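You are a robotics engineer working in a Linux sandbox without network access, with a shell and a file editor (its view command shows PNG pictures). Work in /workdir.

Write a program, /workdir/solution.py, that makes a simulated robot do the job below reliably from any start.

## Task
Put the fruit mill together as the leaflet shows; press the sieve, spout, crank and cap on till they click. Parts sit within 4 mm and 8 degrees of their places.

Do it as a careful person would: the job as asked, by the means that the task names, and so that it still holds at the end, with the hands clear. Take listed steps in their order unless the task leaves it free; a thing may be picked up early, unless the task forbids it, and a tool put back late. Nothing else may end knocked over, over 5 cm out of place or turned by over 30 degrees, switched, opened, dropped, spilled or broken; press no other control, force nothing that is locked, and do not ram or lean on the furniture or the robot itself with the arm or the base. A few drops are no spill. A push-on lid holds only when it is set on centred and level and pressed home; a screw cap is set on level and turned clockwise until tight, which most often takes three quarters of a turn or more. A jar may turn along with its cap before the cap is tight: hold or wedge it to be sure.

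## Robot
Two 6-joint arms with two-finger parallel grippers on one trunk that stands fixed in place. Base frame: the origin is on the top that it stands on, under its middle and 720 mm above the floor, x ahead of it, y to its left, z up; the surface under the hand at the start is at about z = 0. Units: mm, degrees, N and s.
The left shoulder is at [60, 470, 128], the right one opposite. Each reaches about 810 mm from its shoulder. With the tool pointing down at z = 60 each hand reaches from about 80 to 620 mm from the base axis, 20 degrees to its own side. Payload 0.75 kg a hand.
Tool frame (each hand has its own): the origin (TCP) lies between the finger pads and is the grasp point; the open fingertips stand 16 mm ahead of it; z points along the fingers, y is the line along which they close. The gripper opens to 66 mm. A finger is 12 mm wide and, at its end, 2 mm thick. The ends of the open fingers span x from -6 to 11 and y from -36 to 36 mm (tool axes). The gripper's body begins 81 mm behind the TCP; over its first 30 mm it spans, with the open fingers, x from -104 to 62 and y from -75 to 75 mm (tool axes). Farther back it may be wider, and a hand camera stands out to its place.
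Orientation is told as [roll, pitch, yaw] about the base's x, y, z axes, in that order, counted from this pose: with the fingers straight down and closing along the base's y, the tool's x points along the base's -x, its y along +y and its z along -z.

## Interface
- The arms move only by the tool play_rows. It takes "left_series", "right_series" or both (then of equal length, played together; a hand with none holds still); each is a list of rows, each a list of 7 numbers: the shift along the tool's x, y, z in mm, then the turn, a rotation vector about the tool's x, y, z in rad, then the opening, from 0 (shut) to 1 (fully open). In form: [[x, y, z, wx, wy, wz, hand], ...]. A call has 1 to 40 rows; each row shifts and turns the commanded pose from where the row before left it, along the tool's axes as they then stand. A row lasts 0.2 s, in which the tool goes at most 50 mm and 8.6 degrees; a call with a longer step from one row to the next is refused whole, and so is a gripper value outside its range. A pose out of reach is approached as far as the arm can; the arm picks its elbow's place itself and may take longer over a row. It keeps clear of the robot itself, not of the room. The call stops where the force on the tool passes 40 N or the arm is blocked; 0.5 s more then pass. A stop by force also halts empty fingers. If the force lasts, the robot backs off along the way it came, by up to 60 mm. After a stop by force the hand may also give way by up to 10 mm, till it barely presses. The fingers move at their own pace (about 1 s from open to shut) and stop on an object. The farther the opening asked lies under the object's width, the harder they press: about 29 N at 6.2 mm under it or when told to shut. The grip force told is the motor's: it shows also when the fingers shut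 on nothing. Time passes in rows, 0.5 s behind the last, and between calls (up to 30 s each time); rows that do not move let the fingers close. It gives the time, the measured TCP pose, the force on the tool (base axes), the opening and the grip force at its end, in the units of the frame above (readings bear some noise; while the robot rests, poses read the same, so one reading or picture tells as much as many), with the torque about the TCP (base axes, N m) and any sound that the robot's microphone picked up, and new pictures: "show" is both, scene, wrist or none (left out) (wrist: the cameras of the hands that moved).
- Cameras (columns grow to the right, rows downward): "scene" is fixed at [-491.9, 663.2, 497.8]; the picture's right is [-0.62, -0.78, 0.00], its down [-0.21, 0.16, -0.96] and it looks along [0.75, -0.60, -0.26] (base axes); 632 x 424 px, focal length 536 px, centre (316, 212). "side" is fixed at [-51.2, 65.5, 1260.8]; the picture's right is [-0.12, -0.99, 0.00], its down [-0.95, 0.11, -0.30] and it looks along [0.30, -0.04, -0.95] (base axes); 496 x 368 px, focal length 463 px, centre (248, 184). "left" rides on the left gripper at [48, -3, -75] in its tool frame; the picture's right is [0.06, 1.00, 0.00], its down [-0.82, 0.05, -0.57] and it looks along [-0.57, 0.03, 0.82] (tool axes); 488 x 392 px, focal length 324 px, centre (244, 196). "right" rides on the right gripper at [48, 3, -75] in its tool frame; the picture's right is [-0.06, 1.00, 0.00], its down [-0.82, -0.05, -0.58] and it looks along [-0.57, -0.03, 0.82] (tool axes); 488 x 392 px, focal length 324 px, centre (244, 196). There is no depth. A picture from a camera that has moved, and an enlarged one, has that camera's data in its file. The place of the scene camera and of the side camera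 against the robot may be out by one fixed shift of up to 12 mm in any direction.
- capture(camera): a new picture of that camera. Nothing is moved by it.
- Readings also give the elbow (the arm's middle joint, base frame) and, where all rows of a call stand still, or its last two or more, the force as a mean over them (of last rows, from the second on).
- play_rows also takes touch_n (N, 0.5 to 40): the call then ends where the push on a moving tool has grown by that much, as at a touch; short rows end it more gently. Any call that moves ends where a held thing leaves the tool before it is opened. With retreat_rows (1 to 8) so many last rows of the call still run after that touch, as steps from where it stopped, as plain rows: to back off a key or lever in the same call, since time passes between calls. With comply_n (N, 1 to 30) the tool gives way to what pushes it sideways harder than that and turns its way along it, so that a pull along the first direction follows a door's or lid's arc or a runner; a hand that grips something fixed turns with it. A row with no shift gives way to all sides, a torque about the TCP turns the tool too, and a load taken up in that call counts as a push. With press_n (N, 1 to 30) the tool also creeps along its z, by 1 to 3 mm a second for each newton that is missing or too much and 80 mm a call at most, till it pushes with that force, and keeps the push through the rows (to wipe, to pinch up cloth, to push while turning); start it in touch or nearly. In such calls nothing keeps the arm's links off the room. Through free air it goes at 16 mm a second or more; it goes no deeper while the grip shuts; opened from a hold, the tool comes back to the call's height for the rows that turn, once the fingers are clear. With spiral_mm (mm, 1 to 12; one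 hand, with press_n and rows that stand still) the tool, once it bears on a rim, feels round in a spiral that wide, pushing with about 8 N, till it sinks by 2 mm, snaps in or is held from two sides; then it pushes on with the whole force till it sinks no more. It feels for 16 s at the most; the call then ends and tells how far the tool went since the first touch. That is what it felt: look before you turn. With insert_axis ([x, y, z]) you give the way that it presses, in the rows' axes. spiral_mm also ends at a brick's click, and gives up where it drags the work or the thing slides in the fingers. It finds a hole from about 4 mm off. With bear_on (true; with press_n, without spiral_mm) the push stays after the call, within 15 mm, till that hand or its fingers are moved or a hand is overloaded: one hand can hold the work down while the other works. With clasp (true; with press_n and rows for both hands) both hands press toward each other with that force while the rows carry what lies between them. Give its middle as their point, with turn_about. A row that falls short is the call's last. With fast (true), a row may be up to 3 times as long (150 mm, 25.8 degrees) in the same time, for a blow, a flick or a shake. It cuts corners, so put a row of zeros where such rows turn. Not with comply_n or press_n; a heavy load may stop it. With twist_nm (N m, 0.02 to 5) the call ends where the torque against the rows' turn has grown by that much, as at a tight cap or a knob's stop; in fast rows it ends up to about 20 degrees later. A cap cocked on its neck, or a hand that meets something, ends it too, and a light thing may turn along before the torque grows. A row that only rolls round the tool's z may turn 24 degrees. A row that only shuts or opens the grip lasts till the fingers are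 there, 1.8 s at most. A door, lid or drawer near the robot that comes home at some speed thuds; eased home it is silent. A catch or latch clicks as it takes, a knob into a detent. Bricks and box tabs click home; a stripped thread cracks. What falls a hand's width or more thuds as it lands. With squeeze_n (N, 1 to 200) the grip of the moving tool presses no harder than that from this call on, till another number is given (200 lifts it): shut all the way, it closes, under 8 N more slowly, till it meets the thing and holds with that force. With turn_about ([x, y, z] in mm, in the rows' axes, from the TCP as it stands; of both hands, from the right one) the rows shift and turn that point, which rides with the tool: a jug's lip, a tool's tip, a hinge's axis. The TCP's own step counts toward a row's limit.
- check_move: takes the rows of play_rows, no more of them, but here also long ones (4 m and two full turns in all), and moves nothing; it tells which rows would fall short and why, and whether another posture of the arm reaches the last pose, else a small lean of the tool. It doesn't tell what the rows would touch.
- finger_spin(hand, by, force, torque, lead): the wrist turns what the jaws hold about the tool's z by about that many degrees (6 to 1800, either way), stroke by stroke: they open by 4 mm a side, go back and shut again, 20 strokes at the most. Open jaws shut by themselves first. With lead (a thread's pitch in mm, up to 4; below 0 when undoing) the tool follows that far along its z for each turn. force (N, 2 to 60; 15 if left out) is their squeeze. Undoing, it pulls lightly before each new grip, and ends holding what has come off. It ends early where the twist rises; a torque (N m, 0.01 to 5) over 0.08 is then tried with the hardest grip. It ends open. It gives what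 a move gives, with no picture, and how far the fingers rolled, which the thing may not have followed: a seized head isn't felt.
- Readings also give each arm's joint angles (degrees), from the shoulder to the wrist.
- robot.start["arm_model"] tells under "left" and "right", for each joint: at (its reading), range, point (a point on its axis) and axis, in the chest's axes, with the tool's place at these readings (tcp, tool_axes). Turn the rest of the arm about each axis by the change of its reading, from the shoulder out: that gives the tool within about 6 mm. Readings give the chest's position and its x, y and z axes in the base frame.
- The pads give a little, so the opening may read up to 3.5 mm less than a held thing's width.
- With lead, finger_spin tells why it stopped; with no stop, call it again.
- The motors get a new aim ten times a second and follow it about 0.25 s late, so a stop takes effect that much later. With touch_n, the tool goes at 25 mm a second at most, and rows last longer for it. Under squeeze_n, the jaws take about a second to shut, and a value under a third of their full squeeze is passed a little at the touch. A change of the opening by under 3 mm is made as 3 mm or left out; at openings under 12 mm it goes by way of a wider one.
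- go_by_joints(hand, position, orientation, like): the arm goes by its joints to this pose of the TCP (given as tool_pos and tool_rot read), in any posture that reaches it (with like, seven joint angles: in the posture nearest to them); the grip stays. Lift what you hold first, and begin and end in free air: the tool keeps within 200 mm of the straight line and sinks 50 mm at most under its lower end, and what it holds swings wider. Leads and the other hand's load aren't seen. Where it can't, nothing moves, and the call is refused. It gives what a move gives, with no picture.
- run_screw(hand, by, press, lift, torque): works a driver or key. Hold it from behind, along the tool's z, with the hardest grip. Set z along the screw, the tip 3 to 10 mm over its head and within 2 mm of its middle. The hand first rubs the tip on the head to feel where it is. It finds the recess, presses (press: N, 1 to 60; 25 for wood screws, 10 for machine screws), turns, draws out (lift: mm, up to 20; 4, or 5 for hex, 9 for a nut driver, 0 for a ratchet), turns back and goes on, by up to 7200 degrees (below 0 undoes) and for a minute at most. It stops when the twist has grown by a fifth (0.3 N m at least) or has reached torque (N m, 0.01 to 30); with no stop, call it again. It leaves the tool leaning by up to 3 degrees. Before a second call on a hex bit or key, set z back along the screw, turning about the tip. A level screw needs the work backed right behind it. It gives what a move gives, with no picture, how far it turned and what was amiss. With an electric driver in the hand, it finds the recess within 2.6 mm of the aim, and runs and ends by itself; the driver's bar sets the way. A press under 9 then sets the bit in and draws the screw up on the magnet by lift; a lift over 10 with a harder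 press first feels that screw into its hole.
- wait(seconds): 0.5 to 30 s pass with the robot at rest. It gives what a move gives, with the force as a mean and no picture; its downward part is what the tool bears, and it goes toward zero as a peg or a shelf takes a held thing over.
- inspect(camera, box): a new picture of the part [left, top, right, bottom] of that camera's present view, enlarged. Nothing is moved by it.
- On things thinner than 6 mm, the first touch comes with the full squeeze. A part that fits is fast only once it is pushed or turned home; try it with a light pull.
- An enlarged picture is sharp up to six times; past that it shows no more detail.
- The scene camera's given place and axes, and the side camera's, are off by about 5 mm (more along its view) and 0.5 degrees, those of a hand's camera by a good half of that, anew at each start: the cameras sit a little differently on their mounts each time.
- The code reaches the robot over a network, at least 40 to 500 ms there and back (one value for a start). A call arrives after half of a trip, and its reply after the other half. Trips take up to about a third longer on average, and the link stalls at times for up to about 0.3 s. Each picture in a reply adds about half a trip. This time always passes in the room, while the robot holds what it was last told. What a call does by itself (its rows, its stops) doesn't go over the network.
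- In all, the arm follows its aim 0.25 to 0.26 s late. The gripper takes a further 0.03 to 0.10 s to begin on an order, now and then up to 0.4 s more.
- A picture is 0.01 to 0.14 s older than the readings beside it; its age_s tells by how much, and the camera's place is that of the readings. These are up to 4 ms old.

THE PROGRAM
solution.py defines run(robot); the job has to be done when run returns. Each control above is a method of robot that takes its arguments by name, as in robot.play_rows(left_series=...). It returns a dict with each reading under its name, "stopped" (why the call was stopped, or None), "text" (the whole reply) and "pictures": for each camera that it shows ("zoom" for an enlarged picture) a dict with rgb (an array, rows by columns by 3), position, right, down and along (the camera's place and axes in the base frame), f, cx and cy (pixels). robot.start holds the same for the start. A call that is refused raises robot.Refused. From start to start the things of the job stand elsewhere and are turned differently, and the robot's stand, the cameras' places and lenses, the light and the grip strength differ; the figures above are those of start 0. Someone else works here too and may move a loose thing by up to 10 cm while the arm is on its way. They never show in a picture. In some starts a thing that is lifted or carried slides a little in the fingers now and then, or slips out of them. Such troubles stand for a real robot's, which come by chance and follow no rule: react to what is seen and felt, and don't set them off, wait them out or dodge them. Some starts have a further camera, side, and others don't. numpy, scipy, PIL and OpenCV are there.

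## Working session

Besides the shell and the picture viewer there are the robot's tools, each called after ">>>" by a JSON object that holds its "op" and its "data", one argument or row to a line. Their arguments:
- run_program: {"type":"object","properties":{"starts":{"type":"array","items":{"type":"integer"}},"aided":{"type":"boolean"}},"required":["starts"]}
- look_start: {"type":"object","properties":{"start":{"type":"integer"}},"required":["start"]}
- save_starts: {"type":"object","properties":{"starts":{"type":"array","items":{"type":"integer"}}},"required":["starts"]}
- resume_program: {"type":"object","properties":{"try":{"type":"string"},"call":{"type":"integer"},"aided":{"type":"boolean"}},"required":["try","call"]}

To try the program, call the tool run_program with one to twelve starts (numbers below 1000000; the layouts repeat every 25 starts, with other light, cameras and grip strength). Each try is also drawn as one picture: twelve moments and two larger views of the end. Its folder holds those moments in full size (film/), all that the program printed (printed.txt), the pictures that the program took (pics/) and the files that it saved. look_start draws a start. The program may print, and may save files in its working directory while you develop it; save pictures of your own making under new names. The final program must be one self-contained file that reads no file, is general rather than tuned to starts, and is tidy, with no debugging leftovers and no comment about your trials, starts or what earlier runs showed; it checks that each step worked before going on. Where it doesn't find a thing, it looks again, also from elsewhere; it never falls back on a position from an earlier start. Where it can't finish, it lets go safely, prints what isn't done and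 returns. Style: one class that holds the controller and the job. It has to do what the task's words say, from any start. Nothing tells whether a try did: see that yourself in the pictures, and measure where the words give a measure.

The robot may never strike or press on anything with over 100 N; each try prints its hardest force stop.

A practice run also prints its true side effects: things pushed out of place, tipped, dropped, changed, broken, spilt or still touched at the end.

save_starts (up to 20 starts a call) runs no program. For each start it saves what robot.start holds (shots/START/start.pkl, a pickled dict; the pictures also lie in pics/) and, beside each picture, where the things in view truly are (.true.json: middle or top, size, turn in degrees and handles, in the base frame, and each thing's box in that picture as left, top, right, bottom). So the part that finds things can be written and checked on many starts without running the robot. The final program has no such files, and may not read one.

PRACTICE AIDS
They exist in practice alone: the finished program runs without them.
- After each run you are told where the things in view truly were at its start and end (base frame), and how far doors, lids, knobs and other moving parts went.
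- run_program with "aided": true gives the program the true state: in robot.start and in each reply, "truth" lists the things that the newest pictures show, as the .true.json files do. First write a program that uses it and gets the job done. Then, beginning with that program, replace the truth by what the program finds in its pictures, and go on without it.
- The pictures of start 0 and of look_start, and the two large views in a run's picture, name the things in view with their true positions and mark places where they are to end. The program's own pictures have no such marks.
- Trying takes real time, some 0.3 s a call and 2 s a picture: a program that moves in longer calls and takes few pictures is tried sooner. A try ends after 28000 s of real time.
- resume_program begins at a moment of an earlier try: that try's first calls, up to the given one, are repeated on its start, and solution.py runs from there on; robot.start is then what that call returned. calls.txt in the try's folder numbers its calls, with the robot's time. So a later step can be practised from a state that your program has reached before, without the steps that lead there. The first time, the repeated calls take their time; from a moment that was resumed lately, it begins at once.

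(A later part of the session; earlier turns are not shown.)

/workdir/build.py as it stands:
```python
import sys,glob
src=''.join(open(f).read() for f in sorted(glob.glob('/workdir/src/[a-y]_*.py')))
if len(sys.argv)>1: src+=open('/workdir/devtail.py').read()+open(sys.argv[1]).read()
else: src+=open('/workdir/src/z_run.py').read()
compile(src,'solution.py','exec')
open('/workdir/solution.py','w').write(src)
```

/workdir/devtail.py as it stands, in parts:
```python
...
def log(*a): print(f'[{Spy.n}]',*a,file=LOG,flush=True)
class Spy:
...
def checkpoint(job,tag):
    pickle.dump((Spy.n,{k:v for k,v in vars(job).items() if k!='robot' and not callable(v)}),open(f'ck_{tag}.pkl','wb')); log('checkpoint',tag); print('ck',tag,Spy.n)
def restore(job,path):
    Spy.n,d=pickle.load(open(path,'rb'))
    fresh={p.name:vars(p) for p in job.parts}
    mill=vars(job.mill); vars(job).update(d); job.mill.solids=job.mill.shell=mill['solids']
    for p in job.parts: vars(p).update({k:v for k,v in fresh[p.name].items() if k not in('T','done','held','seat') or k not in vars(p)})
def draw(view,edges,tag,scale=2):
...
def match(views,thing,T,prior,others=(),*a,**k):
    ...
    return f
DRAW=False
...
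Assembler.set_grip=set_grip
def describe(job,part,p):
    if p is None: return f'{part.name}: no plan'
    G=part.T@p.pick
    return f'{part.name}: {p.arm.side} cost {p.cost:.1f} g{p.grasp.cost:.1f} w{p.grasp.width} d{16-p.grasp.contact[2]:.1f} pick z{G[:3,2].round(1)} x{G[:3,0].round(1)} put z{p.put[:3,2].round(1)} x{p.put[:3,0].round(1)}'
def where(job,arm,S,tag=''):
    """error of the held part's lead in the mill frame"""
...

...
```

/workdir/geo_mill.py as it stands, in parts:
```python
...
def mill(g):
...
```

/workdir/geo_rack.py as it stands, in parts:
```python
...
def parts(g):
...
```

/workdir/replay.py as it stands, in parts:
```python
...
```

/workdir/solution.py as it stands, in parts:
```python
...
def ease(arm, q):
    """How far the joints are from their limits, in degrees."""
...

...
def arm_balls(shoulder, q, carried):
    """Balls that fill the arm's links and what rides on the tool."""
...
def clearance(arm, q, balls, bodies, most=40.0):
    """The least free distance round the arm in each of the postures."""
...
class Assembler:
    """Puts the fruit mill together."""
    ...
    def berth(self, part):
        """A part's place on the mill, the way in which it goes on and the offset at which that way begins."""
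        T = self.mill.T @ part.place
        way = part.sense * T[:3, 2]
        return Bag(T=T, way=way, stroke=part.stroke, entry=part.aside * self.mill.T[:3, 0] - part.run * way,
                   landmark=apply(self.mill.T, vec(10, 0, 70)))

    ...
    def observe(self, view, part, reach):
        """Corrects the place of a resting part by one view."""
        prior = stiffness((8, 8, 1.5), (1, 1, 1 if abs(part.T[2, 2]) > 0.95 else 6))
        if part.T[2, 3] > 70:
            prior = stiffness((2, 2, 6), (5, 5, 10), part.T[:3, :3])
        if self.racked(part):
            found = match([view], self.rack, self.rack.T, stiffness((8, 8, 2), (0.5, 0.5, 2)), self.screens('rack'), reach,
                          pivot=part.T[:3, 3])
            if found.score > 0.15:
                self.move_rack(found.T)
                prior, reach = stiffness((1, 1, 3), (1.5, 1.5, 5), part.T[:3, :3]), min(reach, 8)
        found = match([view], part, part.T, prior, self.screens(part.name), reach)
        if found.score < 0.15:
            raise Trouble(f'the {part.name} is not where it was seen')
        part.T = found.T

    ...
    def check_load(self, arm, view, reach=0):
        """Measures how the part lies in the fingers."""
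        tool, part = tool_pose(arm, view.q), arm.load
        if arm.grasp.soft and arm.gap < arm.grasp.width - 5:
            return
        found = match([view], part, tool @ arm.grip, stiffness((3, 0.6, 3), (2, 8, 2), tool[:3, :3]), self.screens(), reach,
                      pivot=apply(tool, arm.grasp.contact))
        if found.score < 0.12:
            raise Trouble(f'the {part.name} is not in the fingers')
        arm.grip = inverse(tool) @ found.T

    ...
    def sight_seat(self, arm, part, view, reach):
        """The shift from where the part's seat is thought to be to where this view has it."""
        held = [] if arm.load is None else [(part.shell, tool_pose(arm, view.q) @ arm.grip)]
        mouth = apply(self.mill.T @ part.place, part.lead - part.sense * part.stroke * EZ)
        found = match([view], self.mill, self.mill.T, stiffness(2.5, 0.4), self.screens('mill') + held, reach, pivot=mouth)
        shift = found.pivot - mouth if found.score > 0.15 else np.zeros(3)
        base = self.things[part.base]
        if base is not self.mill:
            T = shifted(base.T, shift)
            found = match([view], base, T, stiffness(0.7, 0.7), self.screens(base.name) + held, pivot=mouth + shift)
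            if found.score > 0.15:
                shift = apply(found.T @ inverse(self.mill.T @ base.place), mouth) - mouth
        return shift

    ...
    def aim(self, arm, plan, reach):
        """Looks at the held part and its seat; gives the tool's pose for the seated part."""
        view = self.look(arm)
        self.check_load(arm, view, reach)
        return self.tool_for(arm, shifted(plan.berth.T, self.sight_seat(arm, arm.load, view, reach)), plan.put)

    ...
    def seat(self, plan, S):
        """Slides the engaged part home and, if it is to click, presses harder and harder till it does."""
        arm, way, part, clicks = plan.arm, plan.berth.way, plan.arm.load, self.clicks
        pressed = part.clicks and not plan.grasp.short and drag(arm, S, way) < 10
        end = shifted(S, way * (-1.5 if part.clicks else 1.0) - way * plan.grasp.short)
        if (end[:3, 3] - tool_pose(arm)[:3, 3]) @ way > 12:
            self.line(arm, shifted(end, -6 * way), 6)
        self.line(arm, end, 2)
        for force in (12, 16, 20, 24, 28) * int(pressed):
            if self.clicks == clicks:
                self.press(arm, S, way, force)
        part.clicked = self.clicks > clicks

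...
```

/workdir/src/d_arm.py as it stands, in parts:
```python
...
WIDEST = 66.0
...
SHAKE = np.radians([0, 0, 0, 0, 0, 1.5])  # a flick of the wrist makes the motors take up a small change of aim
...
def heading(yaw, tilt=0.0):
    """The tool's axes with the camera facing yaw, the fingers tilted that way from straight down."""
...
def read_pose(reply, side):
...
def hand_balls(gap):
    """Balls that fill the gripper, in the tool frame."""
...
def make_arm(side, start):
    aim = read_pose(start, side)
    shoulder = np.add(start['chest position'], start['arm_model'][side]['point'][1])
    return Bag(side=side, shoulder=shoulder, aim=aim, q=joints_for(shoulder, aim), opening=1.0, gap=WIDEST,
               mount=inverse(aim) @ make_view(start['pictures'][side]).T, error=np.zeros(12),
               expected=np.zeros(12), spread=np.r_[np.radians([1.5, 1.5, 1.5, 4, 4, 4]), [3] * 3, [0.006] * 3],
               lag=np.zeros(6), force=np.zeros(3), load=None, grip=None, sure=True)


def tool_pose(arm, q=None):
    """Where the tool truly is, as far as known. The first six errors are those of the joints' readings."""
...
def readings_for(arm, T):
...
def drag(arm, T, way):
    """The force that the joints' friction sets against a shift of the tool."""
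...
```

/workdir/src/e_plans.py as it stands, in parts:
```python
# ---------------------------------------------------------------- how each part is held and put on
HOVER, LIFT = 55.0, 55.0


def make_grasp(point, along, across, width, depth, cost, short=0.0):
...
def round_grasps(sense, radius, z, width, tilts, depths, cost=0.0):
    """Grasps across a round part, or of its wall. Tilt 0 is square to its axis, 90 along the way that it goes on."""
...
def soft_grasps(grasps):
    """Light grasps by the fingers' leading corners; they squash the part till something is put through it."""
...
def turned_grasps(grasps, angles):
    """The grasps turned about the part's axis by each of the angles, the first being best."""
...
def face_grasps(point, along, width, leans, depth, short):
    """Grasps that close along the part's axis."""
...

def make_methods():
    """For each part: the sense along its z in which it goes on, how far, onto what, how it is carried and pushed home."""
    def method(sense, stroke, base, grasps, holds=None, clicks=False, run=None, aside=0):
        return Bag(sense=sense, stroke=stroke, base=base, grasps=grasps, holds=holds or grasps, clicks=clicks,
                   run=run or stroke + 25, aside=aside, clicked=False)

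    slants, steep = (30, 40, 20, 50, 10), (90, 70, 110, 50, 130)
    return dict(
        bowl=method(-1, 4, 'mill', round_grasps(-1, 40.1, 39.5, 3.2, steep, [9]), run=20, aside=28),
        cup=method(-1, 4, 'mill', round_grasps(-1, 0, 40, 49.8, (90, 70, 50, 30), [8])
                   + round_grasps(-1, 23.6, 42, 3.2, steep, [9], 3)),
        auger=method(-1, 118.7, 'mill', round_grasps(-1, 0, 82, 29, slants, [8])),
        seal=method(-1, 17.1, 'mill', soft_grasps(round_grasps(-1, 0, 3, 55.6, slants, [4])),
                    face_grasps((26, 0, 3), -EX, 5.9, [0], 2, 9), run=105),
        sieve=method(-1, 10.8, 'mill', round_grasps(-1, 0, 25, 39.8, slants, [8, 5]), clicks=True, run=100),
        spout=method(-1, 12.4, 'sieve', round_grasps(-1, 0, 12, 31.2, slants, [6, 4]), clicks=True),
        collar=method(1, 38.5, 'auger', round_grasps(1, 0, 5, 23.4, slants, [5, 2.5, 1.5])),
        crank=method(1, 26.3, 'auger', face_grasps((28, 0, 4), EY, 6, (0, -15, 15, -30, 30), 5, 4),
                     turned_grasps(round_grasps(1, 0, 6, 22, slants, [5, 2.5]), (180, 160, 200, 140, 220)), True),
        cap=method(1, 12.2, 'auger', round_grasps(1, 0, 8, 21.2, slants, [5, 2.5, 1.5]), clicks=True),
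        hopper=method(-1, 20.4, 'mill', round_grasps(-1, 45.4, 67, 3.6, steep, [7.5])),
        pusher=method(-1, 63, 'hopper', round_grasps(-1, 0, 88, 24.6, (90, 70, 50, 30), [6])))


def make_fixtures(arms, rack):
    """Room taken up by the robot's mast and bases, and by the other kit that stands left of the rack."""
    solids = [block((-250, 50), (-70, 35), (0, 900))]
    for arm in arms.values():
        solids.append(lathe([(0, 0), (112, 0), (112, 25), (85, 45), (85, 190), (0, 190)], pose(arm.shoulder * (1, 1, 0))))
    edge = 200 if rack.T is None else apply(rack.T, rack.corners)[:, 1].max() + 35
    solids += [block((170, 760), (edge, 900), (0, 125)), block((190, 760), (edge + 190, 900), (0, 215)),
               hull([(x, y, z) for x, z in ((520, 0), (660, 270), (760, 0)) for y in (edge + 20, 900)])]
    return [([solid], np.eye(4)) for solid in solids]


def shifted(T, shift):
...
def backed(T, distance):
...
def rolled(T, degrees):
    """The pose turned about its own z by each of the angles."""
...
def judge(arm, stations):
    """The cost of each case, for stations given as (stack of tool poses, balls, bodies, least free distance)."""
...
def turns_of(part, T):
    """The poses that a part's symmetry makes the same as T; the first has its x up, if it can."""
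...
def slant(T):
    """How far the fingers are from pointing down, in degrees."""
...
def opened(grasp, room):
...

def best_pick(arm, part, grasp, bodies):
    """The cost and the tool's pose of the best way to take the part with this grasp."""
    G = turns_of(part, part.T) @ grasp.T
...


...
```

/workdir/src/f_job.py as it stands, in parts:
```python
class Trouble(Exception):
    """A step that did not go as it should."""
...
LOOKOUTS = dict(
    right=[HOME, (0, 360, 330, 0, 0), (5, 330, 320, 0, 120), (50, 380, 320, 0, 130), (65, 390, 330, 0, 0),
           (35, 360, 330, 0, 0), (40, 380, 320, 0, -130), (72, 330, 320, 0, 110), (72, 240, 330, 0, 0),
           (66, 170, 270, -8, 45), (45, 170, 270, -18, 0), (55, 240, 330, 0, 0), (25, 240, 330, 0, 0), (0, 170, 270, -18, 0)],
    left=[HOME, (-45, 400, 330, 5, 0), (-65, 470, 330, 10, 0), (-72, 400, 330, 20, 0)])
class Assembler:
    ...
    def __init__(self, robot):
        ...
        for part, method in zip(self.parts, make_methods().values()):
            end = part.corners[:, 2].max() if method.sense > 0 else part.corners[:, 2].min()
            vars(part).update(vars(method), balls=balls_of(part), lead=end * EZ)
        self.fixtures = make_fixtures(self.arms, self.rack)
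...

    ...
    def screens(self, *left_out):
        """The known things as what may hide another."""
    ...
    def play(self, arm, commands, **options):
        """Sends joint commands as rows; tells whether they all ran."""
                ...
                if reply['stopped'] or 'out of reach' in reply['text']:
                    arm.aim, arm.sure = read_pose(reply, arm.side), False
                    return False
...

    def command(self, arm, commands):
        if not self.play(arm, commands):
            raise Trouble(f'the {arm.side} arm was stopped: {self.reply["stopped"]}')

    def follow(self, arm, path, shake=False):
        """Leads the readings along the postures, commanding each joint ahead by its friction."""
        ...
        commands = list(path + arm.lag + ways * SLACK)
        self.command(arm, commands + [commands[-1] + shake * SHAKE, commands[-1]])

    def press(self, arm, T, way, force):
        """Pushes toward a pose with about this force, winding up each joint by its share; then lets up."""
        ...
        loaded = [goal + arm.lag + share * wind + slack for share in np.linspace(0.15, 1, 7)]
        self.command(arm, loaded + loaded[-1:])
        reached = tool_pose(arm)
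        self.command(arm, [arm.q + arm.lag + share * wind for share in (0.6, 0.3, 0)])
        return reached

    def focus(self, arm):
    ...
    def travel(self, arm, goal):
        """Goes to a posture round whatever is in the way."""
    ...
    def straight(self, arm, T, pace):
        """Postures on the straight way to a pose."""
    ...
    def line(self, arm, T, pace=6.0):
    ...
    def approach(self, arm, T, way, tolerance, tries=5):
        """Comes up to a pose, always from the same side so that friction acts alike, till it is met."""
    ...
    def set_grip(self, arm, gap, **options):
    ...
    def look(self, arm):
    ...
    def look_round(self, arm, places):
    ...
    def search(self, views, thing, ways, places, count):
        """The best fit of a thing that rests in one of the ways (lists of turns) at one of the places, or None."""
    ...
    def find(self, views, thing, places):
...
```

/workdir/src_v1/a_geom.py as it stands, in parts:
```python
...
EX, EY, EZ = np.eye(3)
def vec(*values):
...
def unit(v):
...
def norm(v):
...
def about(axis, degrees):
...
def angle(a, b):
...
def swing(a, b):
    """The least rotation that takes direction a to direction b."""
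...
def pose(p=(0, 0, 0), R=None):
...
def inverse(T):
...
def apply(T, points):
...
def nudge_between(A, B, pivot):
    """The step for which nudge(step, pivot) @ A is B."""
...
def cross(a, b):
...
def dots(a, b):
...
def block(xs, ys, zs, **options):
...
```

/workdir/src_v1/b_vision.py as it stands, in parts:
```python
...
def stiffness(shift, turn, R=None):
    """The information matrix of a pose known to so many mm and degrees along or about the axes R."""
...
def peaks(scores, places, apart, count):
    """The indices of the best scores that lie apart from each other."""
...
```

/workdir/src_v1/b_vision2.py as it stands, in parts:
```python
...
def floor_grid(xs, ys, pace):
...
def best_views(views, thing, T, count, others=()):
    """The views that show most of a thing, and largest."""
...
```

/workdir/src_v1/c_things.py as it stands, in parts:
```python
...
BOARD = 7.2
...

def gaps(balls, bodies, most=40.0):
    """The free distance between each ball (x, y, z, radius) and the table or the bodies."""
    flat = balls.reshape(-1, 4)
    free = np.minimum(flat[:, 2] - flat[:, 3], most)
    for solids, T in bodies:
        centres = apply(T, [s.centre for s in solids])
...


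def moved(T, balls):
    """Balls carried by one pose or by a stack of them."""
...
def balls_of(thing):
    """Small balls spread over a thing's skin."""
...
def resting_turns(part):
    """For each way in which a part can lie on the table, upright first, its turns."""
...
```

View /workdir/pics/m.png

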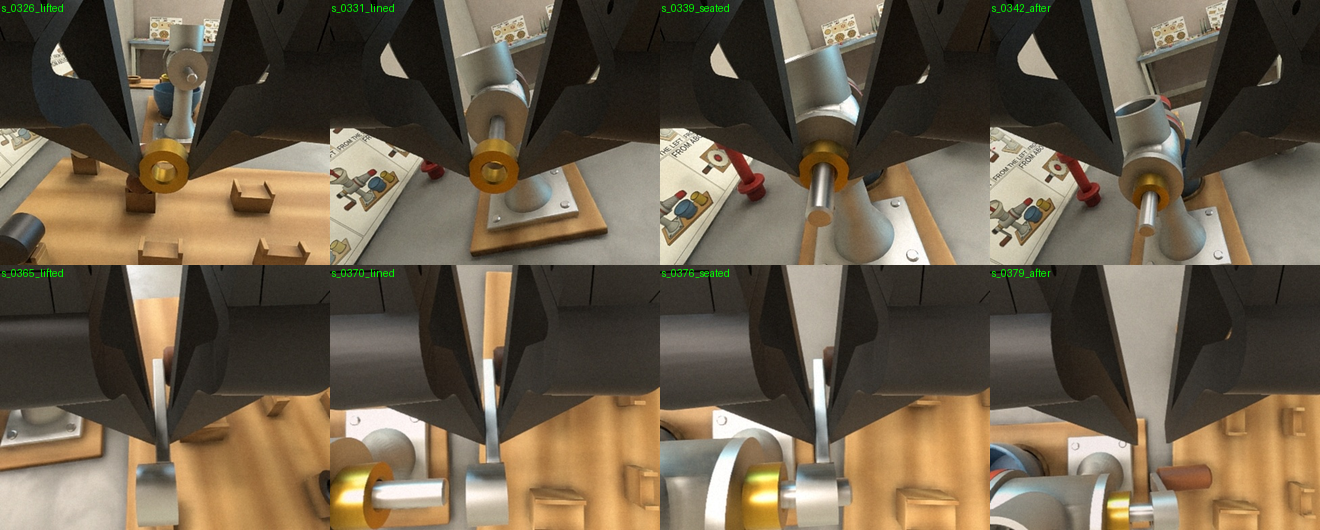

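```bash
cd /workdir && cat > src/g_job.py <<'E'

    def look_at(self, point, distance, count):
        """Views of a point from different sides, by whichever arm gets there more easily."""
        arms = [arm for arm in self.arms.values() if arm.load is None]
        options = [(vantages(arm, point, distance, self.bodies())[:count], arm) for arm in arms]
        postures, arm = max(options, key=lambda option: len(option[0]))
        views = []
        for q in postures:
            if arm.gap < WIDEST - 3:
                self.set_grip(arm, WIDEST)
            self.travel(arm, q)
            views.append(self.look(arm))
        return views

    def find_again(self, part):
        """Looks for a part that has gone: first round where it last was, then everywhere."""
        table, views = floor_grid((-40, 760), (-720, 300), 6), []
        if part.last is not None:
            views = self.look_at(part.last * (1, 1, 0), 330, 3)
            if self.locate(views, part, table[np.linalg.norm(table - part.last * (1, 1, 0), axis=1) < 170]):
                return
        for arm in self.arms.values():
            self.set_grip(arm, WIDEST)
            views += self.look_round(arm, LOOKOUTS[arm.side])
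            if self.locate(views, part, table):
                return
        raise Trouble(f'the {part.name} is nowhere to be seen')

    def locate(self, views, part, places):
        """Finds a part in its cradle, wherever the rack now stands, or else lying at one of the places."""
        if part.cradle is not None and views:
            yaws = [about(EZ, yaw) @ self.rack.T[:3, :3] for yaw in range(-32, 33, 8)]
            round_rack = floor_grid((-120, 121), (-120, 121), 8) + self.rack.T[:3, 3] * (1, 1, 0)
            rack = self.search(views, self.rack, [yaws], round_rack, 2)
            if rack and rack.score > 0.25 and rack.points > 300:
                self.move_rack(rack.T)
            T = self.rack.T @ part.cradle
            near = best_views(views, part, T, 2, self.screens())
            if near and match(near, part, T, stiffness(3, 2), self.screens(), 6).score > 0.3:
                part.T = T
                return True
        return bool(views and self.find(views, part, places))

    # ------------------------------------------------------------ planning
    def berth(self, part):
        """A part's place on the mill, the way in which it goes on and the offset at which that way begins."""
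        T = self.mill.T @ part.place
        way = part.sense * T[:3, 2]
        return Bag(T=T, way=way, final=True, entry=part.aside * self.mill.T[:3, 0] - part.run * way,
                   landmark=apply(self.mill.T, vec(10, 0, 70)))

    def obstacles(self, part, left_out=()):
        """What the hand must keep clear of, and what the part itself must keep clear of on its seat."""
        return (self.bodies(part.name, *left_out),
                self.bodies(part.name, 'mill', *left_out, *(p.name for p in self.parts if p.done)))

    def plan(self, part, grasps, left_out=(), lift=LIFT):
        """The best arm, grasp and tool poses to take the part and bring it to its place, or None."""
        berth, (bodies, loose) = self.berth(part), self.obstacles(part, left_out)
        best = Bag(cost=np.inf)
        for grasp in sorted(grasps, key=lambda g: g.cost):
            for arm in self.arms.values():
                cost = grasp.cost + (arm.side == 'left')
                if cost < best.cost:
                    taking, G = best_pick(arm, part, part.T, grasp, bodies, lift)
                    if cost + taking < best.cost:
                        putting, S = best_put(arm, part, grasp, berth, bodies, loose, lift > 0)
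                        if cost + taking + putting < best.cost:
                            best = Bag(cost=cost + taking + putting, part=part, arm=arm, grasp=grasp,
                                       pick=inverse(part.T) @ G, put=S, berth=berth)
        return best if np.isfinite(best.cost) else None

    def stations(self, part):
        """Poses in which the part could be set down, the roomiest and handiest first."""
        if part.cradle is not None and not self.racked(part):
            yield self.rack.T @ part.cradle
        spots = floor_grid((130, 580), (-560, 140), 25)
        on_rack = (abs(apply(inverse(self.rack.T), spots)[:, :2]) < vec(105, 152) - part.radius).all(1)
        spots[on_rack, 2] = BOARD
        lane = block((-150, 290), (-95, 95), (0, 200))
        bodies = self.bodies(part.name) + [([lane], self.mill.T)]
        room = np.min([gaps(np.c_[spots + z * EZ, 0 * spots[:, 0]] + (0, 0, 0, 1), bodies, 90, False) for z in (25, 60)], 0)
        low = gaps(np.c_[spots + 4 * EZ, 0 * spots[:, 0]], self.bodies(part.name, *['rack'] * 1), 90, False)
        edge = np.where(on_rack, 90, gaps(np.c_[spots + 4 * EZ, 0 * spots[:, 0]], [(self.rack.shell, self.rack.T)], 90, False))
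        room = np.minimum(np.where(on_rack & (room > 17), room + 12, room), np.minimum(low, edge)) - part.radius
        worth = np.where(room > 8, np.minimum(room, 40) - np.linalg.norm(spots - vec(300, -250, 0), axis=1) / 20, -np.inf)
        for spot in spots[peaks(worth, spots, 45, 30)]:
            for turns in resting_turns(part):
                for R in turns[::2]:
                    yield pose(spot - EZ * (part.corners @ R[2]).min() - vec(1, 1, 0) * (R @ part.middle), R)

    def stopover(self, part, holder=None):
        """A plan to set the part down where it is out of the way and can be taken well, or None."""
        berth, (bodies, loose) = self.berth(part), self.obstacles(part)
        every = [(arm, grasp) for arm in self.arms.values() for grasp in part.grasps + part.rescues]

        def best_few(pairs, rate):
            rated = sorted(((rate(*pair)[0] + pair[1].cost, k) for k, pair in enumerate(pairs)))
            return [pairs[k] for cost, k in rated if np.isfinite(cost)][:8]

        second = best_few([pair for pair in every if any(pair[1] is g for g in part.grasps)],
                          lambda arm, grasp: best_put(arm, part, grasp, berth, bodies, loose))
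        first = [(holder, holder.grasp)] if holder else best_few(every, lambda a, g: best_pick(a, part, part.T, g, bodies))
        best = Bag(cost=np.inf)
        for k, T in enumerate(self.stations(part) if first and second else ()):
            if best.cost < 8 + k / 30:
                break
            setting, S, arm, grasp = min((best_pick(a, part, T, g, bodies) + (a, g) for a, g in first),
                                         key=lambda option: option[0] + option[3].cost)
            if setting < best.cost:
                cost = setting + min(best_pick(a, part, T, g, bodies)[0] + g.cost / 2 for a, g in second)
                if cost < best.cost:
                    pick = None if holder else inverse(part.T) @ best_pick(arm, part, part.T, grasp, bodies)[1]
                    best = Bag(cost=cost, part=part, arm=arm, grasp=grasp, pick=pick, put=S,
                               berth=Bag(T=T, way=-EZ, final=False, entry=LIFT * EZ))
        return best if np.isfinite(best.cost) else None

    def next_move(self, part):
        """The plan for the part; failing that, one that clears its way or lays it down better."""
        plan = self.plan(part, part.grasps)
        loose = [p for p in self.parts if p is not part and p.T is not None and not p.done and not self.racked(p)]
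        if plan is None and self.plan(part, part.grasps, [p.name for p in loose]):
            for other in loose:
                if not plan and not self.plan(part, part.grasps, [p.name for p in loose if p is not other]):
                    plan = self.stopover(other)
        plan = plan or self.stopover(part)
        if plan is None:
            raise Trouble(f'there is no way to take the {part.name}')
        return plan

    # ------------------------------------------------------------ taking a part
    def racked(self, part):
        if part.cradle is None or part.T is None:
            return False
        step = nudge_between(self.rack.T @ part.cradle, part.T, part.T[:3, 3])
        return norm(step[:3]) < 8 and angle(part.T[:3, 2], self.rack.T[:3, 0]) < 6

    def move_rack(self, T):
        for part in self.parts:
            if self.racked(part):
                part.T = T @ inverse(self.rack.T) @ part.T
        self.rack.T = T

    def lose(self, part, T, why):
        part.T, part.last = None, apply(T, part.middle)
        raise Trouble(f'the {part.name} {why}')

    def observe(self, view, part, reach):
        """Corrects the place of a resting part by one view."""
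        prior = stiffness((8, 8, 1.5), (1, 1, 1 if abs(part.T[2, 2]) > 0.95 else 6))
        if part.T[2, 3] > 90:
            prior = stiffness((2, 2, 6), (3, 3, 10), part.T[:3, :3])
        if self.racked(part):
            found = match([view], self.rack, self.rack.T, stiffness((8, 8, 2), (0.5, 0.5, 2)), self.screens('rack'), reach,
                          pivot=part.T[:3, 3])
            if found.score > 0.15:
                self.move_rack(found.T)
                prior, reach = stiffness((1, 1, 3), (1.5, 1.5, 5), part.T[:3, :3]), min(reach, 8)
        found = match([view], part, part.T, prior, self.screens(part.name), reach)
        if found.score < 0.15:
            self.lose(part, part.T, 'is not where it was seen')
        part.T = found.T

    def take(self, plan):
        arm, part, grasp = plan.arm, plan.part, plan.grasp
        self.set_grip(arm, opened(grasp, 9))
        self.travel(arm, readings_for(arm, backed(part.T @ plan.pick, HOVER)))
        arm.refuge = tool_pose(arm)
        for reach, distance, tolerance in ((25, 24, 1.5), (8, 0, 0.8)):
            self.observe(self.look(arm), part, reach)
            G = part.T @ plan.pick
            self.approach(arm, backed(G, distance), G[:3, 2], tolerance, 8)
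        start = tool_pose(arm)
        self.set_grip(arm, 0, squeeze_n=4 if grasp.soft else 200)
        arm.load, arm.grip, arm.grasp, arm.plan = part, inverse(plan.pick), grasp, plan
        arm.grip[[0, 2], 3] = (inverse(start) @ part.T)[[0, 2], 3]
        part.T = None
        self.check_load(arm, self.look(arm), 12)

    def check_load(self, arm, view, reach=0):
        """Makes sure that the part is in the fingers, and measures how it lies there."""
        tool, part, grasp = tool_pose(arm, view.q), arm.load, arm.grasp
        held = arm.gap > max(0.3 * grasp.width, 1.2)
        if held and grasp.soft and arm.gap < grasp.width - 5:
            return
        found = match([view], part, tool @ arm.grip, stiffness((3, 0.6, 3), (2, 8, 2), tool[:3, :3]), self.screens(), reach,
                      pivot=apply(tool, grasp.contact))
        if not held or found.score < 0.12:
            arm.load = None
            self.lose(part, tool @ arm.grip, 'is not in the fingers')
        arm.grip = inverse(tool) @ found.T

    def fetch(self, part):
        plan = self.next_move(part)
        self.take(plan)
        plan.arm.refuge = None
        self.line(plan.arm, shifted(tool_pose(plan.arm), LIFT * EZ))
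        self.check_load(plan.arm, self.look(plan.arm), 12)

    # ------------------------------------------------------------ putting a part on
    def sight_seat(self, arm, part, view, reach):
        """The shift from where the part's seat is thought to be to where this view has it."""
        held = [] if arm.load is None else [(part.shell, tool_pose(arm, view.q) @ arm.grip)]
        mouth = apply(self.mill.T @ part.place, part.lead - part.sense * part.gates[0] * EZ)
        found = match([view], self.mill, self.mill.T, stiffness(2.5, 0.4), self.screens('mill') + held, reach, pivot=mouth)
        shift = found.pivot - mouth if found.score > 0.15 else np.zeros(3)
        base = self.things[part.base]
        if base is not self.mill and held:
            T = shifted(base.T, shift)
            found = match([view], base, T, stiffness(0.7, 0.7), self.screens(base.name) + held, pivot=mouth + shift)
            if found.score > 0.15:
                step = apply(found.T @ inverse(self.mill.T @ base.place), mouth) - mouth - shift
                shift = shift + step - found.T[:3, 2] * (step @ found.T[:3, 2])
        return shift

    def tool_for(self, plan, shift=0):
        """The tool's pose, near to the planned one, that lays the held part on its seat."""
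        seat, R = plan.put @ inverse(plan.grasp.T), (plan.put @ plan.arm.grip)[:3, :3]
        R = seat[:3, :3] if plan.part.keyed else swing(R[:, 2], seat[:3, 2]) @ R
        return pose(plan.berth.T[:3, 3] + shift, R) @ inverse(plan.arm.grip)

    def aim(self, plan, reach):
        """Looks at the held part and its seat; gives the tool's pose for the seated part."""
        view = self.look(plan.arm)
        self.check_load(plan.arm, view, reach)
        return self.tool_for(plan, self.sight_seat(plan.arm, plan.part, view, reach))

    def to_go(self, plan, S):
        return (S[:3, 3] - tool_pose(plan.arm)[:3, 3]) @ plan.berth.way

    def engage(self, plan, S, gate):
        """Tries the held part on, a little differently each time, till it passes a narrow place so far from its seat."""
        arm, way = plan.arm, plan.berth.way
        across, depth = unit(np.cross(way, EX + 0.3 * EZ)), min(6.5, gate)
        for k in range(24):
            aside = about(way, 137.5 * k) @ across * 0.5 * np.sqrt(k)
            self.approach(arm, shifted(S, aside - (gate + 3.5) * way), way, 0.8, 4)
            self.follow(arm, self.straight(arm, shifted(S, aside - (gate - depth) * way), 2), firm=False)
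            S = self.aim(plan, 6)
            if self.to_go(plan, S) < gate - depth + 3:
                step = tool_pose(arm)[:3, 3] - S[:3, 3]
                return shifted(S, step - way * (step @ way))
        raise Trouble(f'the {plan.part.name} does not go on')

    def seat(self, plan, S):
        """Slides the engaged part home and, if it is to click, presses harder and harder till it does."""
        arm, way, part, clicks = plan.arm, plan.berth.way, plan.part, self.clicks
        pressed = part.clicks and not plan.grasp.short and drag(arm, S, way) < 12
        end = shifted(S, way * ((-1.5 if part.clicks else 1.0) - plan.grasp.short))
        path = self.straight(arm, end, 2)
        self.follow(arm, path[-5::-3][::-1] + path[-4:], firm=False)
        for force in (12, 16, 20, 24, 28) if pressed else ():
            if self.clicks == clicks and arm.sure:
                self.press(arm, S, way, force)
        part.clicked = part.clicked or self.clicks > clicks

    def let_go(self, arm):
        """Opens the fingers, draws back and looks at how the part has come to rest."""
        part, T, final = arm.load, tool_pose(arm), arm.plan.berth.final
        part.T, arm.load, arm.refuge = T @ arm.grip, None, backed(T, HOVER)
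        self.set_grip(arm, opened(arm.grasp, 3.5), squeeze_n=200)
        self.withdraw(arm)
        self.set_grip(arm, WIDEST)
        view = self.look(arm)
        shift = self.sight_seat(arm, part, view, 8) if final else 0
        if final and part.keyed:
            hanging = rolled(pose(part.T[:3, 3], arm.plan.berth.T[:3, :3]), (0, -12, 12, -25, 25, -45, 45, -70, 70))
            part.T = max((match([view], part, H, stiffness(2, (2, 2, 6), H[:3, :3]), self.screens(part.name)) for H in hanging),
                         key=lambda found: found.score * found.points ** 0.5).T
        self.observe(view, part, 10)
        part.T = shifted(part.T, -shift)

    def withdraw(self, arm):
        refuge, arm.refuge = arm.refuge, None
        if refuge is not None:
            self.line(arm, refuge)

    def put(self, plan):
        """Carries the held part to its berth and leaves it there."""
        arm, berth, gates = plan.arm, plan.berth, plan.part.gates
        self.travel(arm, readings_for(arm, shifted(self.tool_for(plan), berth.entry)))
        if berth.final:
            S = self.aim(plan, 12)
            arm.refuge = tool_pose(arm)
            self.approach(arm, shifted(S, -berth.way * (gates[0] + 9)), berth.way, 1.5)
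            S = self.aim(plan, 4)
            for gate in gates:
                S = self.engage(plan, S, gate)
            self.seat(plan, S)
        else:
            self.check_load(arm, self.look(arm), 12)
            self.approach(arm, shifted(self.tool_for(plan), 8 * EZ), -EZ, 1.0)
            self.follow(arm, self.straight(arm, shifted(self.tool_for(plan), -2 * EZ), 2), firm=False)
        self.let_go(arm)

    def push_home(self, part):
        """Takes hold of a part that is already on its way in, and brings it home."""
        plan = self.plan(part, part.holds, lift=0)
        if plan is None:
            raise Trouble(f'there is no way to push the {part.name} home')
        self.take(plan)
        self.seat(plan, self.aim(plan, 0))
        self.let_go(plan.arm)

    # ------------------------------------------------------------ the job
    def misfit(self, part):
        """How far a part is short of its place, how far beside it and by what angle it is turned from it."""
        berth = self.berth(part)
        step = apply(berth.T, part.middle * EZ) - apply(part.T, part.middle * EZ)
        short = step @ berth.way
        turn = max(angle(part.T[:3, k], berth.T[:3, k]) for k in ((0, 2) if part.keyed else (2,)))
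        return short, norm(step - short * berth.way), turn

    def threaded(self, part):
        short, beside, _ = self.misfit(part)
        return part.place[2, 3] > 90 and -6 < short < part.run and beside < 6 and angle(part.T[:3, 2], self.berth(part).T[:3, 2]) < 20

    def sits(self, part):
        short, beside, turn = self.misfit(part)
        if part.clicks:
            return part.clicked and self.threaded(part) and turn < 8
        return -4 < short < part.leeway and beside < 3.5 and turn < 7

    def recover(self):
        """After a mishap: lets go of what is not held properly and brings the hands into the clear."""
        for arm in self.arms.values():
            if arm.load is not None:
                try:
                    self.check_load(arm, self.look(arm), 20)
                except Trouble as trouble:
                    print(trouble)
            if arm.load is None and arm.gap < 20 and arm.grasp is not None or arm.load is None and arm.opening == 0:
                self.set_grip(arm, opened(arm.grasp, 6), squeeze_n=200)
            self.withdraw(arm)

    def fit(self, part):
        """Brings one part to its place from whatever state things are in; tells whether that came off."""
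        troubled = False
        for _ in range(24):
            try:
                if troubled:
                    troubled = False
                    self.recover()
                holder = next((arm for arm in self.arms.values() if arm.load is not None), None)
                if holder is not None:
                    self.put(holder.plan)
                elif part.T is None:
                    self.find_again(part)
                elif self.sits(part):
                    part.done = True
                    break
                elif self.threaded(part):
                    self.push_home(part)
                else:
                    self.fetch(part)
            except Trouble as trouble:
                print(trouble)
                troubled = True
        return part.done
E
python3 - <<'E'
s=open('/workdir/src/e_plans.py').read()
a=s.index('def make_methods'); b=s.index('def make_fixtures')
s=s[:a]+'''def make_methods():
    """For each part: the sense along its z in which it goes on, how far from its seat it meets narrow places,
    what it goes onto, and how it is carried (grasps), pushed home (holds) and turned over (rescues)."""
    def method(sense, gates, base, grasps, **rest):
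        return {**dict(sense=sense, gates=gates, base=base, grasps=grasps, holds=grasps, rescues=[], run=gates[0] + 25, aside=0,
                       leeway=3.0, keyed=False, clicks=False, clicked=False, last=None), **rest}

    slants, steep = (30, 40, 20, 50, 10), (90, 70, 110, 50, 130)
    return dict(
        bowl=method(-1, [4], 'mill', round_grasps(-1, 40.1, 39.5, 3.2, steep, [9]), run=20, aside=28),
        cup=method(-1, [4], 'mill', round_grasps(-1, 0, 40, 49.8, (90, 70, 50, 30), [8])
                   + round_grasps(-1, 23.6, 42, 3.2, steep, [9], 3)),
        auger=method(-1, [118.7, 69.5, 49.2], 'mill', round_grasps(-1, 0, 82, 29, slants, [8])),
        seal=method(-1, [17.1], 'mill', soft_grasps(round_grasps(-1, 0, 3, 55.6, slants, [4])),
                    holds=face_grasps((26, 0, 3), -EX, 5.9, [0], 2, 8), run=105, leeway=11),
        sieve=method(-1, [10.8], 'mill', round_grasps(-1, 0, 25, 39.8, slants, [8, 5]), clicks=True, run=100),
        spout=method(-1, [12.4], 'sieve', round_grasps(-1, 0, 12, 31.2, slants, [6, 4]), clicks=True),
        collar=method(1, [38.5], 'auger', round_grasps(1, 0, 5, 23.4, slants, [5, 2.5, 1.5]), leeway=4),
        crank=method(1, [26.3], 'auger', face_grasps((28, 0, 4), EY, 6, (0, -15, 15, -30, 30), 5, 3), clicks=True, keyed=True,
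                     holds=turned_grasps(round_grasps(1, 0, 6, 22, slants, [5, 2.5]), (180, 160, 200, 140, 220))),
        cap=method(1, [12.2], 'auger', round_grasps(1, 0, 8, 21.2, slants, [5, 2.5, 1.5]), clicks=True),
        hopper=method(-1, [20.4], 'mill', round_grasps(-1, 45.4, 67, 3.6, steep, [7.5])),
        pusher=method(-1, [63], 'hopper', round_grasps(-1, 0, 88, 24.6, (90, 70, 50, 30), [6])))


'''+s[b:]
a=s.index('def best_pick')
s=s[:a]+'''def best_pick(arm, part, T, grasp, bodies, lift=LIFT):
    """The cost and the tool's pose of the best way to take the part, resting at T, with this grasp."""
    G = turns_of(part, T) @ grasp.T
    wide, shut = hand_balls(opened(grasp, 9)), hand_balls(grasp.width)
    every = bodies + [(part.shell, T)]
    cost = judge(arm, [(G, shut, bodies, 0), (G, wide, every, 0.5), (backed(G, 20), wide, every, 1),
                       (backed(G, HOVER), wide, every, 5)] + [(shifted(G, lift * EZ), shut, bodies, 5)] * (lift > 0))
    cost += slant(G) / 20 + abs(G[:, 2, 1]) * 6
    return cost.min(), G[cost.argmin()]


def best_put(arm, part, grasp, berth, bodies, loose, carried=True):
    """The cost and the tool's pose of the best way to bring the part into the berth."""
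    swings = np.arange(-90, 91, 15) if part.keyed and grasp.short else np.zeros(1)
    seats = rolled(berth.T, swings) if part.keyed else turns_of(part, berth.T)
    S = shifted(seats @ grasp.T, -grasp.short * berth.way)
    wide, shut = hand_balls(opened(grasp, 3.5)), hand_balls(grasp.width)
    load = np.vstack([shut, moved(inverse(grasp.T), part.balls)])
    way_in = [(S, load, loose, -3.5), (shifted(S, -berth.way * part.gates[0]), shut, bodies, 0.5),
              (shifted(S, berth.entry + grasp.short * berth.way), load, bodies, 3)]
    cost = judge(arm, [(S, shut, bodies, -0.5), (S, wide, bodies, 0), (backed(S, HOVER), wide, bodies, 5)] + way_in * carried)
    cost += slant(S) / 20 + abs(S[:, 2, 1]) * 6 + abs(swings) / 15
    if part.clicks and not grasp.short:
        cost += np.where(drag(arm, S, berth.way) < 11, 0, 3 if carried else np.inf)
    camera = S @ arm.mount
    cost += 8 * (1 - dots(camera[:, :3, 2], unit(berth.landmark - camera[:, :3, 3])))
    return cost.min(), S[cost.argmin()]


def vantages(arm, point, distance, bodies):
    """Postures from which the hand's camera sees a point from that far, beside the fingers and from different sides."""
    T = np.array([pose(R=heading(yaw, tilt)) for yaw in range(0, 360, 15) for tilt in (0, 15, 30, -15)])
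    T[:, :3, 3] = point - T[:, :3, :3] @ (arm.mount[:3, 3] + distance * vec(-0.34, 0, 0.94))
    cost = judge(arm, [(T, hand_balls(WIDEST), bodies, 20)]) + slant(T) / 15
    return [readings_for(arm, T[k]) for k in peaks(-cost, T[:, :3, 0], 1.0, 4)]
'''
open('/workdir/src/e_plans.py','w').write(s)

s=open('/workdir/src/f_job.py').read()
s=s.replace("vars(part).update(vars(method), balls=balls_of(part), lead=end * EZ)","vars(part).update(method, balls=balls_of(part), lead=end * EZ)").replace("if method.sense > 0","if method['sense'] > 0")
s=s.replace('''    def command(self, arm, commands):
        if not self.play(arm, commands):
''','''    def command(self, arm, commands, firm=True):
        """Firm: a stop on the way is a trouble."""
        arm.sure = self.play(arm, commands)
        if firm and not arm.sure:
''').replace("arm.aim, arm.sure = read_pose(reply, arm.side), False","arm.aim = read_pose(reply, arm.side)")
s=s.replace("def follow(self, arm, path, shake=False):","def follow(self, arm, path, shake=False, firm=True):").replace("[commands[-1] + shake * SHAKE, commands[-1]])","[commands[-1] + shake * SHAKE, commands[-1]], firm)")
s=s.replace('''        self.command(arm, loaded + loaded[-1:])
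        reached = tool_pose(arm)
        self.command(arm, [arm.q + arm.lag + share * wind for share in (0.6, 0.3, 0)])
        return reached
''','''        self.command(arm, loaded + loaded[-1:], False)
        if arm.sure:
            self.command(arm, [arm.q + arm.lag + share * wind for share in (0.6, 0.3, 0)], False)
''')
open('/workdir/src/f_job.py','w').write(s)
s=open('/workdir/src/d_arm.py').read()
s=s.replace("load=None, grip=None, sure=True)","load=None, grip=None, grasp=None, plan=None, refuge=None, sure=True)")
open('/workdir/src/d_arm.py','w').write(s)
s=open('/workdir/src/c_things.py').read()
s=s.replace('''def gaps(balls, bodies, most=40.0):
    """The free distance between each ball (x, y, z, radius) and the table or the bodies."""
    flat = balls.reshape(-1, 4)
    free = np.minimum(flat[:, 2] - flat[:, 3], most)
''','''def gaps(balls, bodies, most=40.0, table=True):
    """The free distance between each ball (x, y, z, radius) and the table or the bodies."""
    flat = balls.reshape(-1, 4)
    free = np.minimum(flat[:, 2] - flat[:, 3] if table else np.full(len(flat), np.inf), most)
''')
open('/workdir/src/c_things.py','w').write(s)

s=open('/workdir/devtail.py').read()
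s=s.replace("if k not in('T','done','held','seat') or k not in vars(p)})","if k not in('T','done','clicked','last') or k not in vars(p)})\n    for a in job.arms.values():\n        for k in ('plan','refuge','grasp'): vars(a).setdefault(k,None)")
s=s.replace("def describe(job,part,p):\n    if p is None: return f'{part.name}: no plan'\n    G=part.T@p.pick","def describe(job,part,p):\n    if p is None: return f'{part.name}: no plan'\n    part=p.part; G=part.T@p.pick")
s=s.replace("x{p.put[:3,0].round(1)}'","x{p.put[:3,0].round(1)}'+('' if p.berth.final else f' STATION {p.berth.T[:3,3].round()} z{p.berth.T[:3,2].round(1)}')")
s+='''
def wrap(name,before=None,after=None):
    f=getattr(Assembler,name)
    def g(self,*a,**k):
        if before: before(self,*a,**k)
        r=f(self,*a,**k)
        if after: after(self,r,*a,**k)
        return r
    setattr(Assembler,name,g)
EVENTS=[]
wrap('take',lambda j,p: log(describe(j,p.part,p)))
wrap('engage',None,lambda j,S,p,S0,gate: where(j,p.arm,S,f'engaged {gate}'))
wrap('to_go',None,lambda j,r,p,S: log('  to go',round(r,1)))
wrap('press',None,lambda j,r,arm,S,way,F: (log('press',F,Spy.rec[-2][3][arm.side+'_ft_force']@j.mill.T[:3,:3]),where(j,arm,S,'after')))
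wrap('seat',None,lambda j,r,p,S: where(j,p.arm,S,'seated'))
wrap('sits',None,lambda j,r,part: j.misfit(part)[1]<20 and log('SITS',part.name,r,np.round(j.misfit(part),1),part.clicked))
wrap('find_again',lambda j,p: log('FIND AGAIN',p.name,p.last),lambda j,r,p: log('FOUND',p.name,apply(p.T,p.middle).round(),p.T[:3,2].round(2)))
wrap('fit',None,lambda j,r,part: checkpoint(j,part.name))
_print=print
def print(*a,**k):
    if a and isinstance(a[0],Exception): log('TROUBLE',*a); a=(f'[{Spy.n}] '+str(a[0])[:70],)
    _print(*a,**k)
'''
s=s.replace("; log('checkpoint',tag); print('ck',tag,Spy.n)","; log('checkpoint',tag)")
open('/workdir/devtail.py','w').write(s)
E
cat > x11.py <<'E'
def main(job):
    global DRAW
    restore(job,'/workdir/runs/030_start4/ck_crank1.pkl'); DRAW=True
    crank=job.parts[7]; crank.T=pose(crank.T[:3,3],job.berth(crank).T[:3,:3])
    for part in job.parts[7:]:
        if not job.fit(part): break
E
python3 build.py x11.py
```

```text
(no output)
```

>>> {"op": "resume_program", "data": {
  "try": "030_start4",
  "call": 379
}}

```text
start 4: the program ran to its end; ended at 765 s after 23 calls; force stops 0; side effects: none; picture: runs/031_start4/film.png
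truly, at the start (base frame, mm): pulp bowl middle [256.0, -447.0, 24.0], turned 40.0 degrees; peel cup middle [472.0, -374.0, 26.0], turned -40.0 degrees; auger middle [228.0, 12.0, 40.0], turned -100.0 degrees; mill seal middle [404.0, 73.0, 40.0], turned -17.0 degrees; brass collar middle [385.0, 19.0, 40.0], turned -129.0 degrees; hopper middle [206.0, -304.0, 37.0], turned -111.0 degrees; pusher middle [490.0, -277.0, 49.0], turned 127.0 degrees; cone sieve middle [312.0, 56.0, 40.0], turned 84.0 degrees; peel spout middle [304.0, -45.0, 40.0], turned 84.0 degrees; crank middle [431.0, -59.0, 41.0], turned -4.0 degrees; crank cap middle [465.0, 23.0, 40.0], turned 89.0 degrees; leaflet middle [634.0, 502.0, 133.0], turned -90.0 degrees; press handle middle [415.0, 312.0, 17.0], turned -90.0 degrees; hopper holder middle [425.0, -505.0, 11.0], turned -90.0 degrees; drain disc middle [330.0, 322.0, 13.0], turned -90.0 degrees; washer middle [245.0, 332.0, 19.0], turned -90.0 degrees
truly, at the end (base frame, mm): pulp bowl middle [356.0, -266.0, 32.0], turned 93.0 degrees; peel cup middle [357.0, -343.0, 34.0], turned -50.0 degrees; auger middle [355.0, -206.0, 104.0], turned -90.0 degrees; mill seal middle [355.0, -217.0, 104.0], turned -95.0 degrees; brass collar middle [355.0, -144.0, 104.0], turned -180.0 degrees; hopper middle [206.0, -304.0, 37.0], turned -111.0 degrees; pusher middle [490.0, -277.0, 49.0], turned 127.0 degrees; cone sieve middle [355.0, -264.0, 105.0], turned 168.0 degrees; peel spout middle [355.0, -314.0, 105.0], turned 3.0 degrees; crank middle [355.0, -98.0, 68.0], turned 90.0 degrees; crank cap middle [465.0, 22.0, 40.0], turned -94.0 degrees; drying rack middle [356.0, 1.0, 17.0], turned -94.0 degrees; spindle middle [335.0, 207.0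, 65.0], turned -90.0 degrees; washer middle [245.0, 332.0, 19.0], turned -90.0 degrees; leaflet middle [634.0, -210.0, 133.0], turned -90.0 degrees; drain disc middle [330.0, 322.0, 13.0], turned -90.0 degrees
[379] there is no way to push the crank home
[380] there is no way to push the crank home
[381] there is no way to push the crank home
[382] there is no way to push the crank home
[383] there is no way to push the crank home
[384] there is no way to push the crank home
[385] there is no way to push the crank home
[386] there is no way to push the crank home
[387] there is no way to push the crank home
[388] there is no way to push the crank home
[389] there is no way to push the crank home
[390] there is no way to push the crank home
[391] there is no way to push the crank home
[392] there is no way to push the crank home
[393] there is no way to push the crank home
[394] there is no way to push the crank home
[395] there is no way to push the crank home
[396] there is no way to push the crank home
[397] there is no way to push the crank home
[398] there is no way to push the crank home
[399] there is no way to push the crank home
[400] there is no way to push the crank home
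[401] there is no way to push the crank home
[402] there is no way to push the crank home
calls 402 real 30
```

```bash
cd /workdir && cat > off.py <<'E'
from replay import *
os.chdir('/tmp'); exec(open('/workdir/solution.py').read())
def load(ck,start=4):
    class R: Refused=Exception
    r=R(); r.start=pickle.load(open(f'/workdir/shots/{start%25}/start.pkl','rb'))
    j=Assembler(Spy(r)); restore(j,ck); return j
J=judge
def dbg(arm,st):
    c=np.array([np.where(ease(arm,readings_for(arm,T))>1,clearance(arm,readings_for(arm,T),b,bo)-l,-99) for T,b,bo,l in st]); k=c.min(0).argmax()
    q=readings_for(arm,st[c[:,k].argmin()][0][k]); B=arm_balls(arm.shoulder,q+arm.error[:6],st[c[:,k].argmin()][1]); w=gaps(B,st[c[:,k].argmin()][2]).argmin()
    print('    ',arm.side,c[:,k].round(1),B[w].round(1),w,np.degrees(q).round()); return J(arm,st)
def why(j,part,grasps,arms=('right',),lift=LIFT):
    global judge
    judge=dbg; bodies,loose=j.obstacles(part)
    for g in grasps:
        print('  grasp',round(g.cost,1),g.T[:3,2].round(2),16-g.contact[2])
        for a in arms:
            best_pick(j.arms[a],part,part.T,g,bodies,lift); best_put(j.arms[a],part,g,j.berth(part),bodies,loose,lift>0)
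    judge=J
E
cat > t28.py <<'E'
exec(open('/workdir/off.py').read())
j=load('/workdir/runs/030_start4/ck_crank1.pkl'); crank=j.parts[7]; crank.T=pose(crank.T[:3,3],j.berth(crank).T[:3,:3])
print(j.misfit(crank),j.misfit(j.parts[6]),apply(inverse(j.mill.T),crank.T[:3,3]))
why(j,crank,[g for g in sorted(crank.holds,key=lambda g:g.cost)[:5]],lift=0)
print(drag(j.arms['right'],j.berth(crank).T@crank.holds[0].T,j.berth(crank).way))
E
python3 t28.py
```

```text
(np.float64(5.3323142081374755), 0.8029435027820016, 0.0) (np.float64(3.115496108636639), 1.3085820417112024, 2.3211028145206205) [-59.83   0.67 105.34]
  grasp 0.0 [ 0.87 -0.    0.5 ] 5.0
     right [  3.1   8.6  12.1 -99. ] [ 378.8 -107.2  151.5    0.9] 0 [ 58.  48.  32. -17. 125. 140.]
     right [ -0.7   2.3 -99. ] [ 372.6 -112.5  151.1    0.9] 0 [ 57.  45.  37. -17. 123. 140.]
  grasp 0.7 [ 0.81 -0.3   0.5 ] 5.0
     right [-99. -99. -99. -99.] [ 368.4 -134.7   99.9    0.9] 0 [ 51.  52.  36.  -4. 127. 132.]
     right [-99. -99. -99.] [ 367.7 -140.    99.4    0.9] 0 [ 50.  50.  40.  -4. 126. 132.]
  grasp 0.7 [0.81 0.3  0.5 ] 5.0
     right [ 3.2  8.5 12.1 35. ] [ 369.4 -134.7  108.1    0.9] 0 [ 62.  32.  71. -28.  96. 159.]
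     right [-0.3  2.7 35. ] [ 368.7 -140.   107.6    0.9] 0 [ 62.  31.  73. -28.  95. 159.]
  grasp 1.2 [ 0.87 -0.    0.5 ] 2.5
     right [  4.3   8.6  13.6 -99. ] [ 378.8 -106.   153.7    0.9] 0 [ 58.  48.  30. -17. 126. 139.]
     right [ -0.5   2.5 -99. ] [ 372.6 -111.3  153.2    0.9] 0 [ 57.  46.  35. -17. 124. 140.]
  grasp 1.2 [ 0.77 -0.    0.64] 5.0
     right [  2.9   8.6 -99.  -99. ] [ 336.7 -117.5  116.6    0.9] 5 [ 58.  51.  36. -22. 126. 139.]
     right [ -0.6   2.3 -99. ] [ 369.  -104.4  138.9    0.9] 6 [ 59.  61.  11. -28. 139. 131.]
20.987188108722417
```

```bash
cd /workdir && python3 - <<'E'
s=open('/workdir/src/e_plans.py').read()
s=s.replace("""        cost += np.where(drag(arm, S, berth.way) < 11, 0, 3 if carried else np.inf)
""","""        friction = drag(arm, S, berth.way)
        cost += np.where(friction < MOST_DRAG - 1, np.maximum(friction - 8, 0) / 3, 5 if carried else np.inf)
""").replace("HOVER, LIFT = 55.0, 55.0\n","HOVER, LIFT = 55.0, 55.0\nMOST_DRAG = 19.0  # N of joint friction beyond which an arm can't dose a press\n")
open('/workdir/src/e_plans.py','w').write(s)
s=open('/workdir/src/g_job.py').read()
s=s.replace("drag(arm, S, way) < 12","drag(arm, S, way) < MOST_DRAG").replace("                    part.done = True\n","                    part.T, part.done = self.berth(part).T, True\n")
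open('/workdir/src/g_job.py','w').write(s)
E
cat > x11.py <<'E'
def main(job):
    global DRAW
    restore(job,'/workdir/runs/030_start4/ck_crank1.pkl'); DRAW=True
    for p in job.parts[:7]: p.T=job.berth(p).T
    crank=job.parts[7]; crank.T=pose(crank.T[:3,3],job.berth(crank).T[:3,:3])
    for part in job.parts[7:]:
        if not job.fit(part): break
E
python3 build.py x11.py
cat > t28.py <<'E'
exec(open('/workdir/off.py').read())
j=load('/workdir/runs/030_start4/ck_crank1.pkl'); crank=j.parts[7]; crank.T=pose(crank.T[:3,3],j.berth(crank).T[:3,:3])
for p in j.parts[:7]: p.T=j.berth(p).T
p=j.plan(crank,crank.holds,lift=0); print(describe(j,crank,p), drag(p.arm,p.put,p.berth.way))
crank.T=j.berth(crank).T; crank.done=True; cap=j.parts[8]
p=j.plan(cap,cap.grasps); print(describe(j,cap,p), drag(p.arm,p.put,p.berth.way))
cap.T=shifted(p.berth.T,-2*p.berth.way); p=j.plan(cap,cap.holds,lift=0); print(describe(j,cap,p), drag(p.arm,p.put,p.berth.way))
E
python3 t28.py
```

```text
crank: right cost 6.2 g2.5 w22 d5.0 pick z[-0.  -0.2 -1. ] x[ 0.   1.  -0.2] put z[-0.  -0.2 -1. ] x[ 0.   1.  -0.2] 14.512598596159666
cap: left cost 16.8 g1.8 w21.2 d1.5 pick z[ 0.1 -0.5 -0.9] x[ 0.2  0.9 -0.5] put z[ 0.1 -0.5 -0.9] x[ 0.1  0.9 -0.5] 27.299878727016168
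cap: right cost 6.0 g2.5 w21.2 d5.0 pick z[-0.  -0.2 -1. ] x[ 0.   1.  -0.2] put z[-0.  -0.2 -1. ] x[ 0.   1.  -0.2] 15.53309747410624
```

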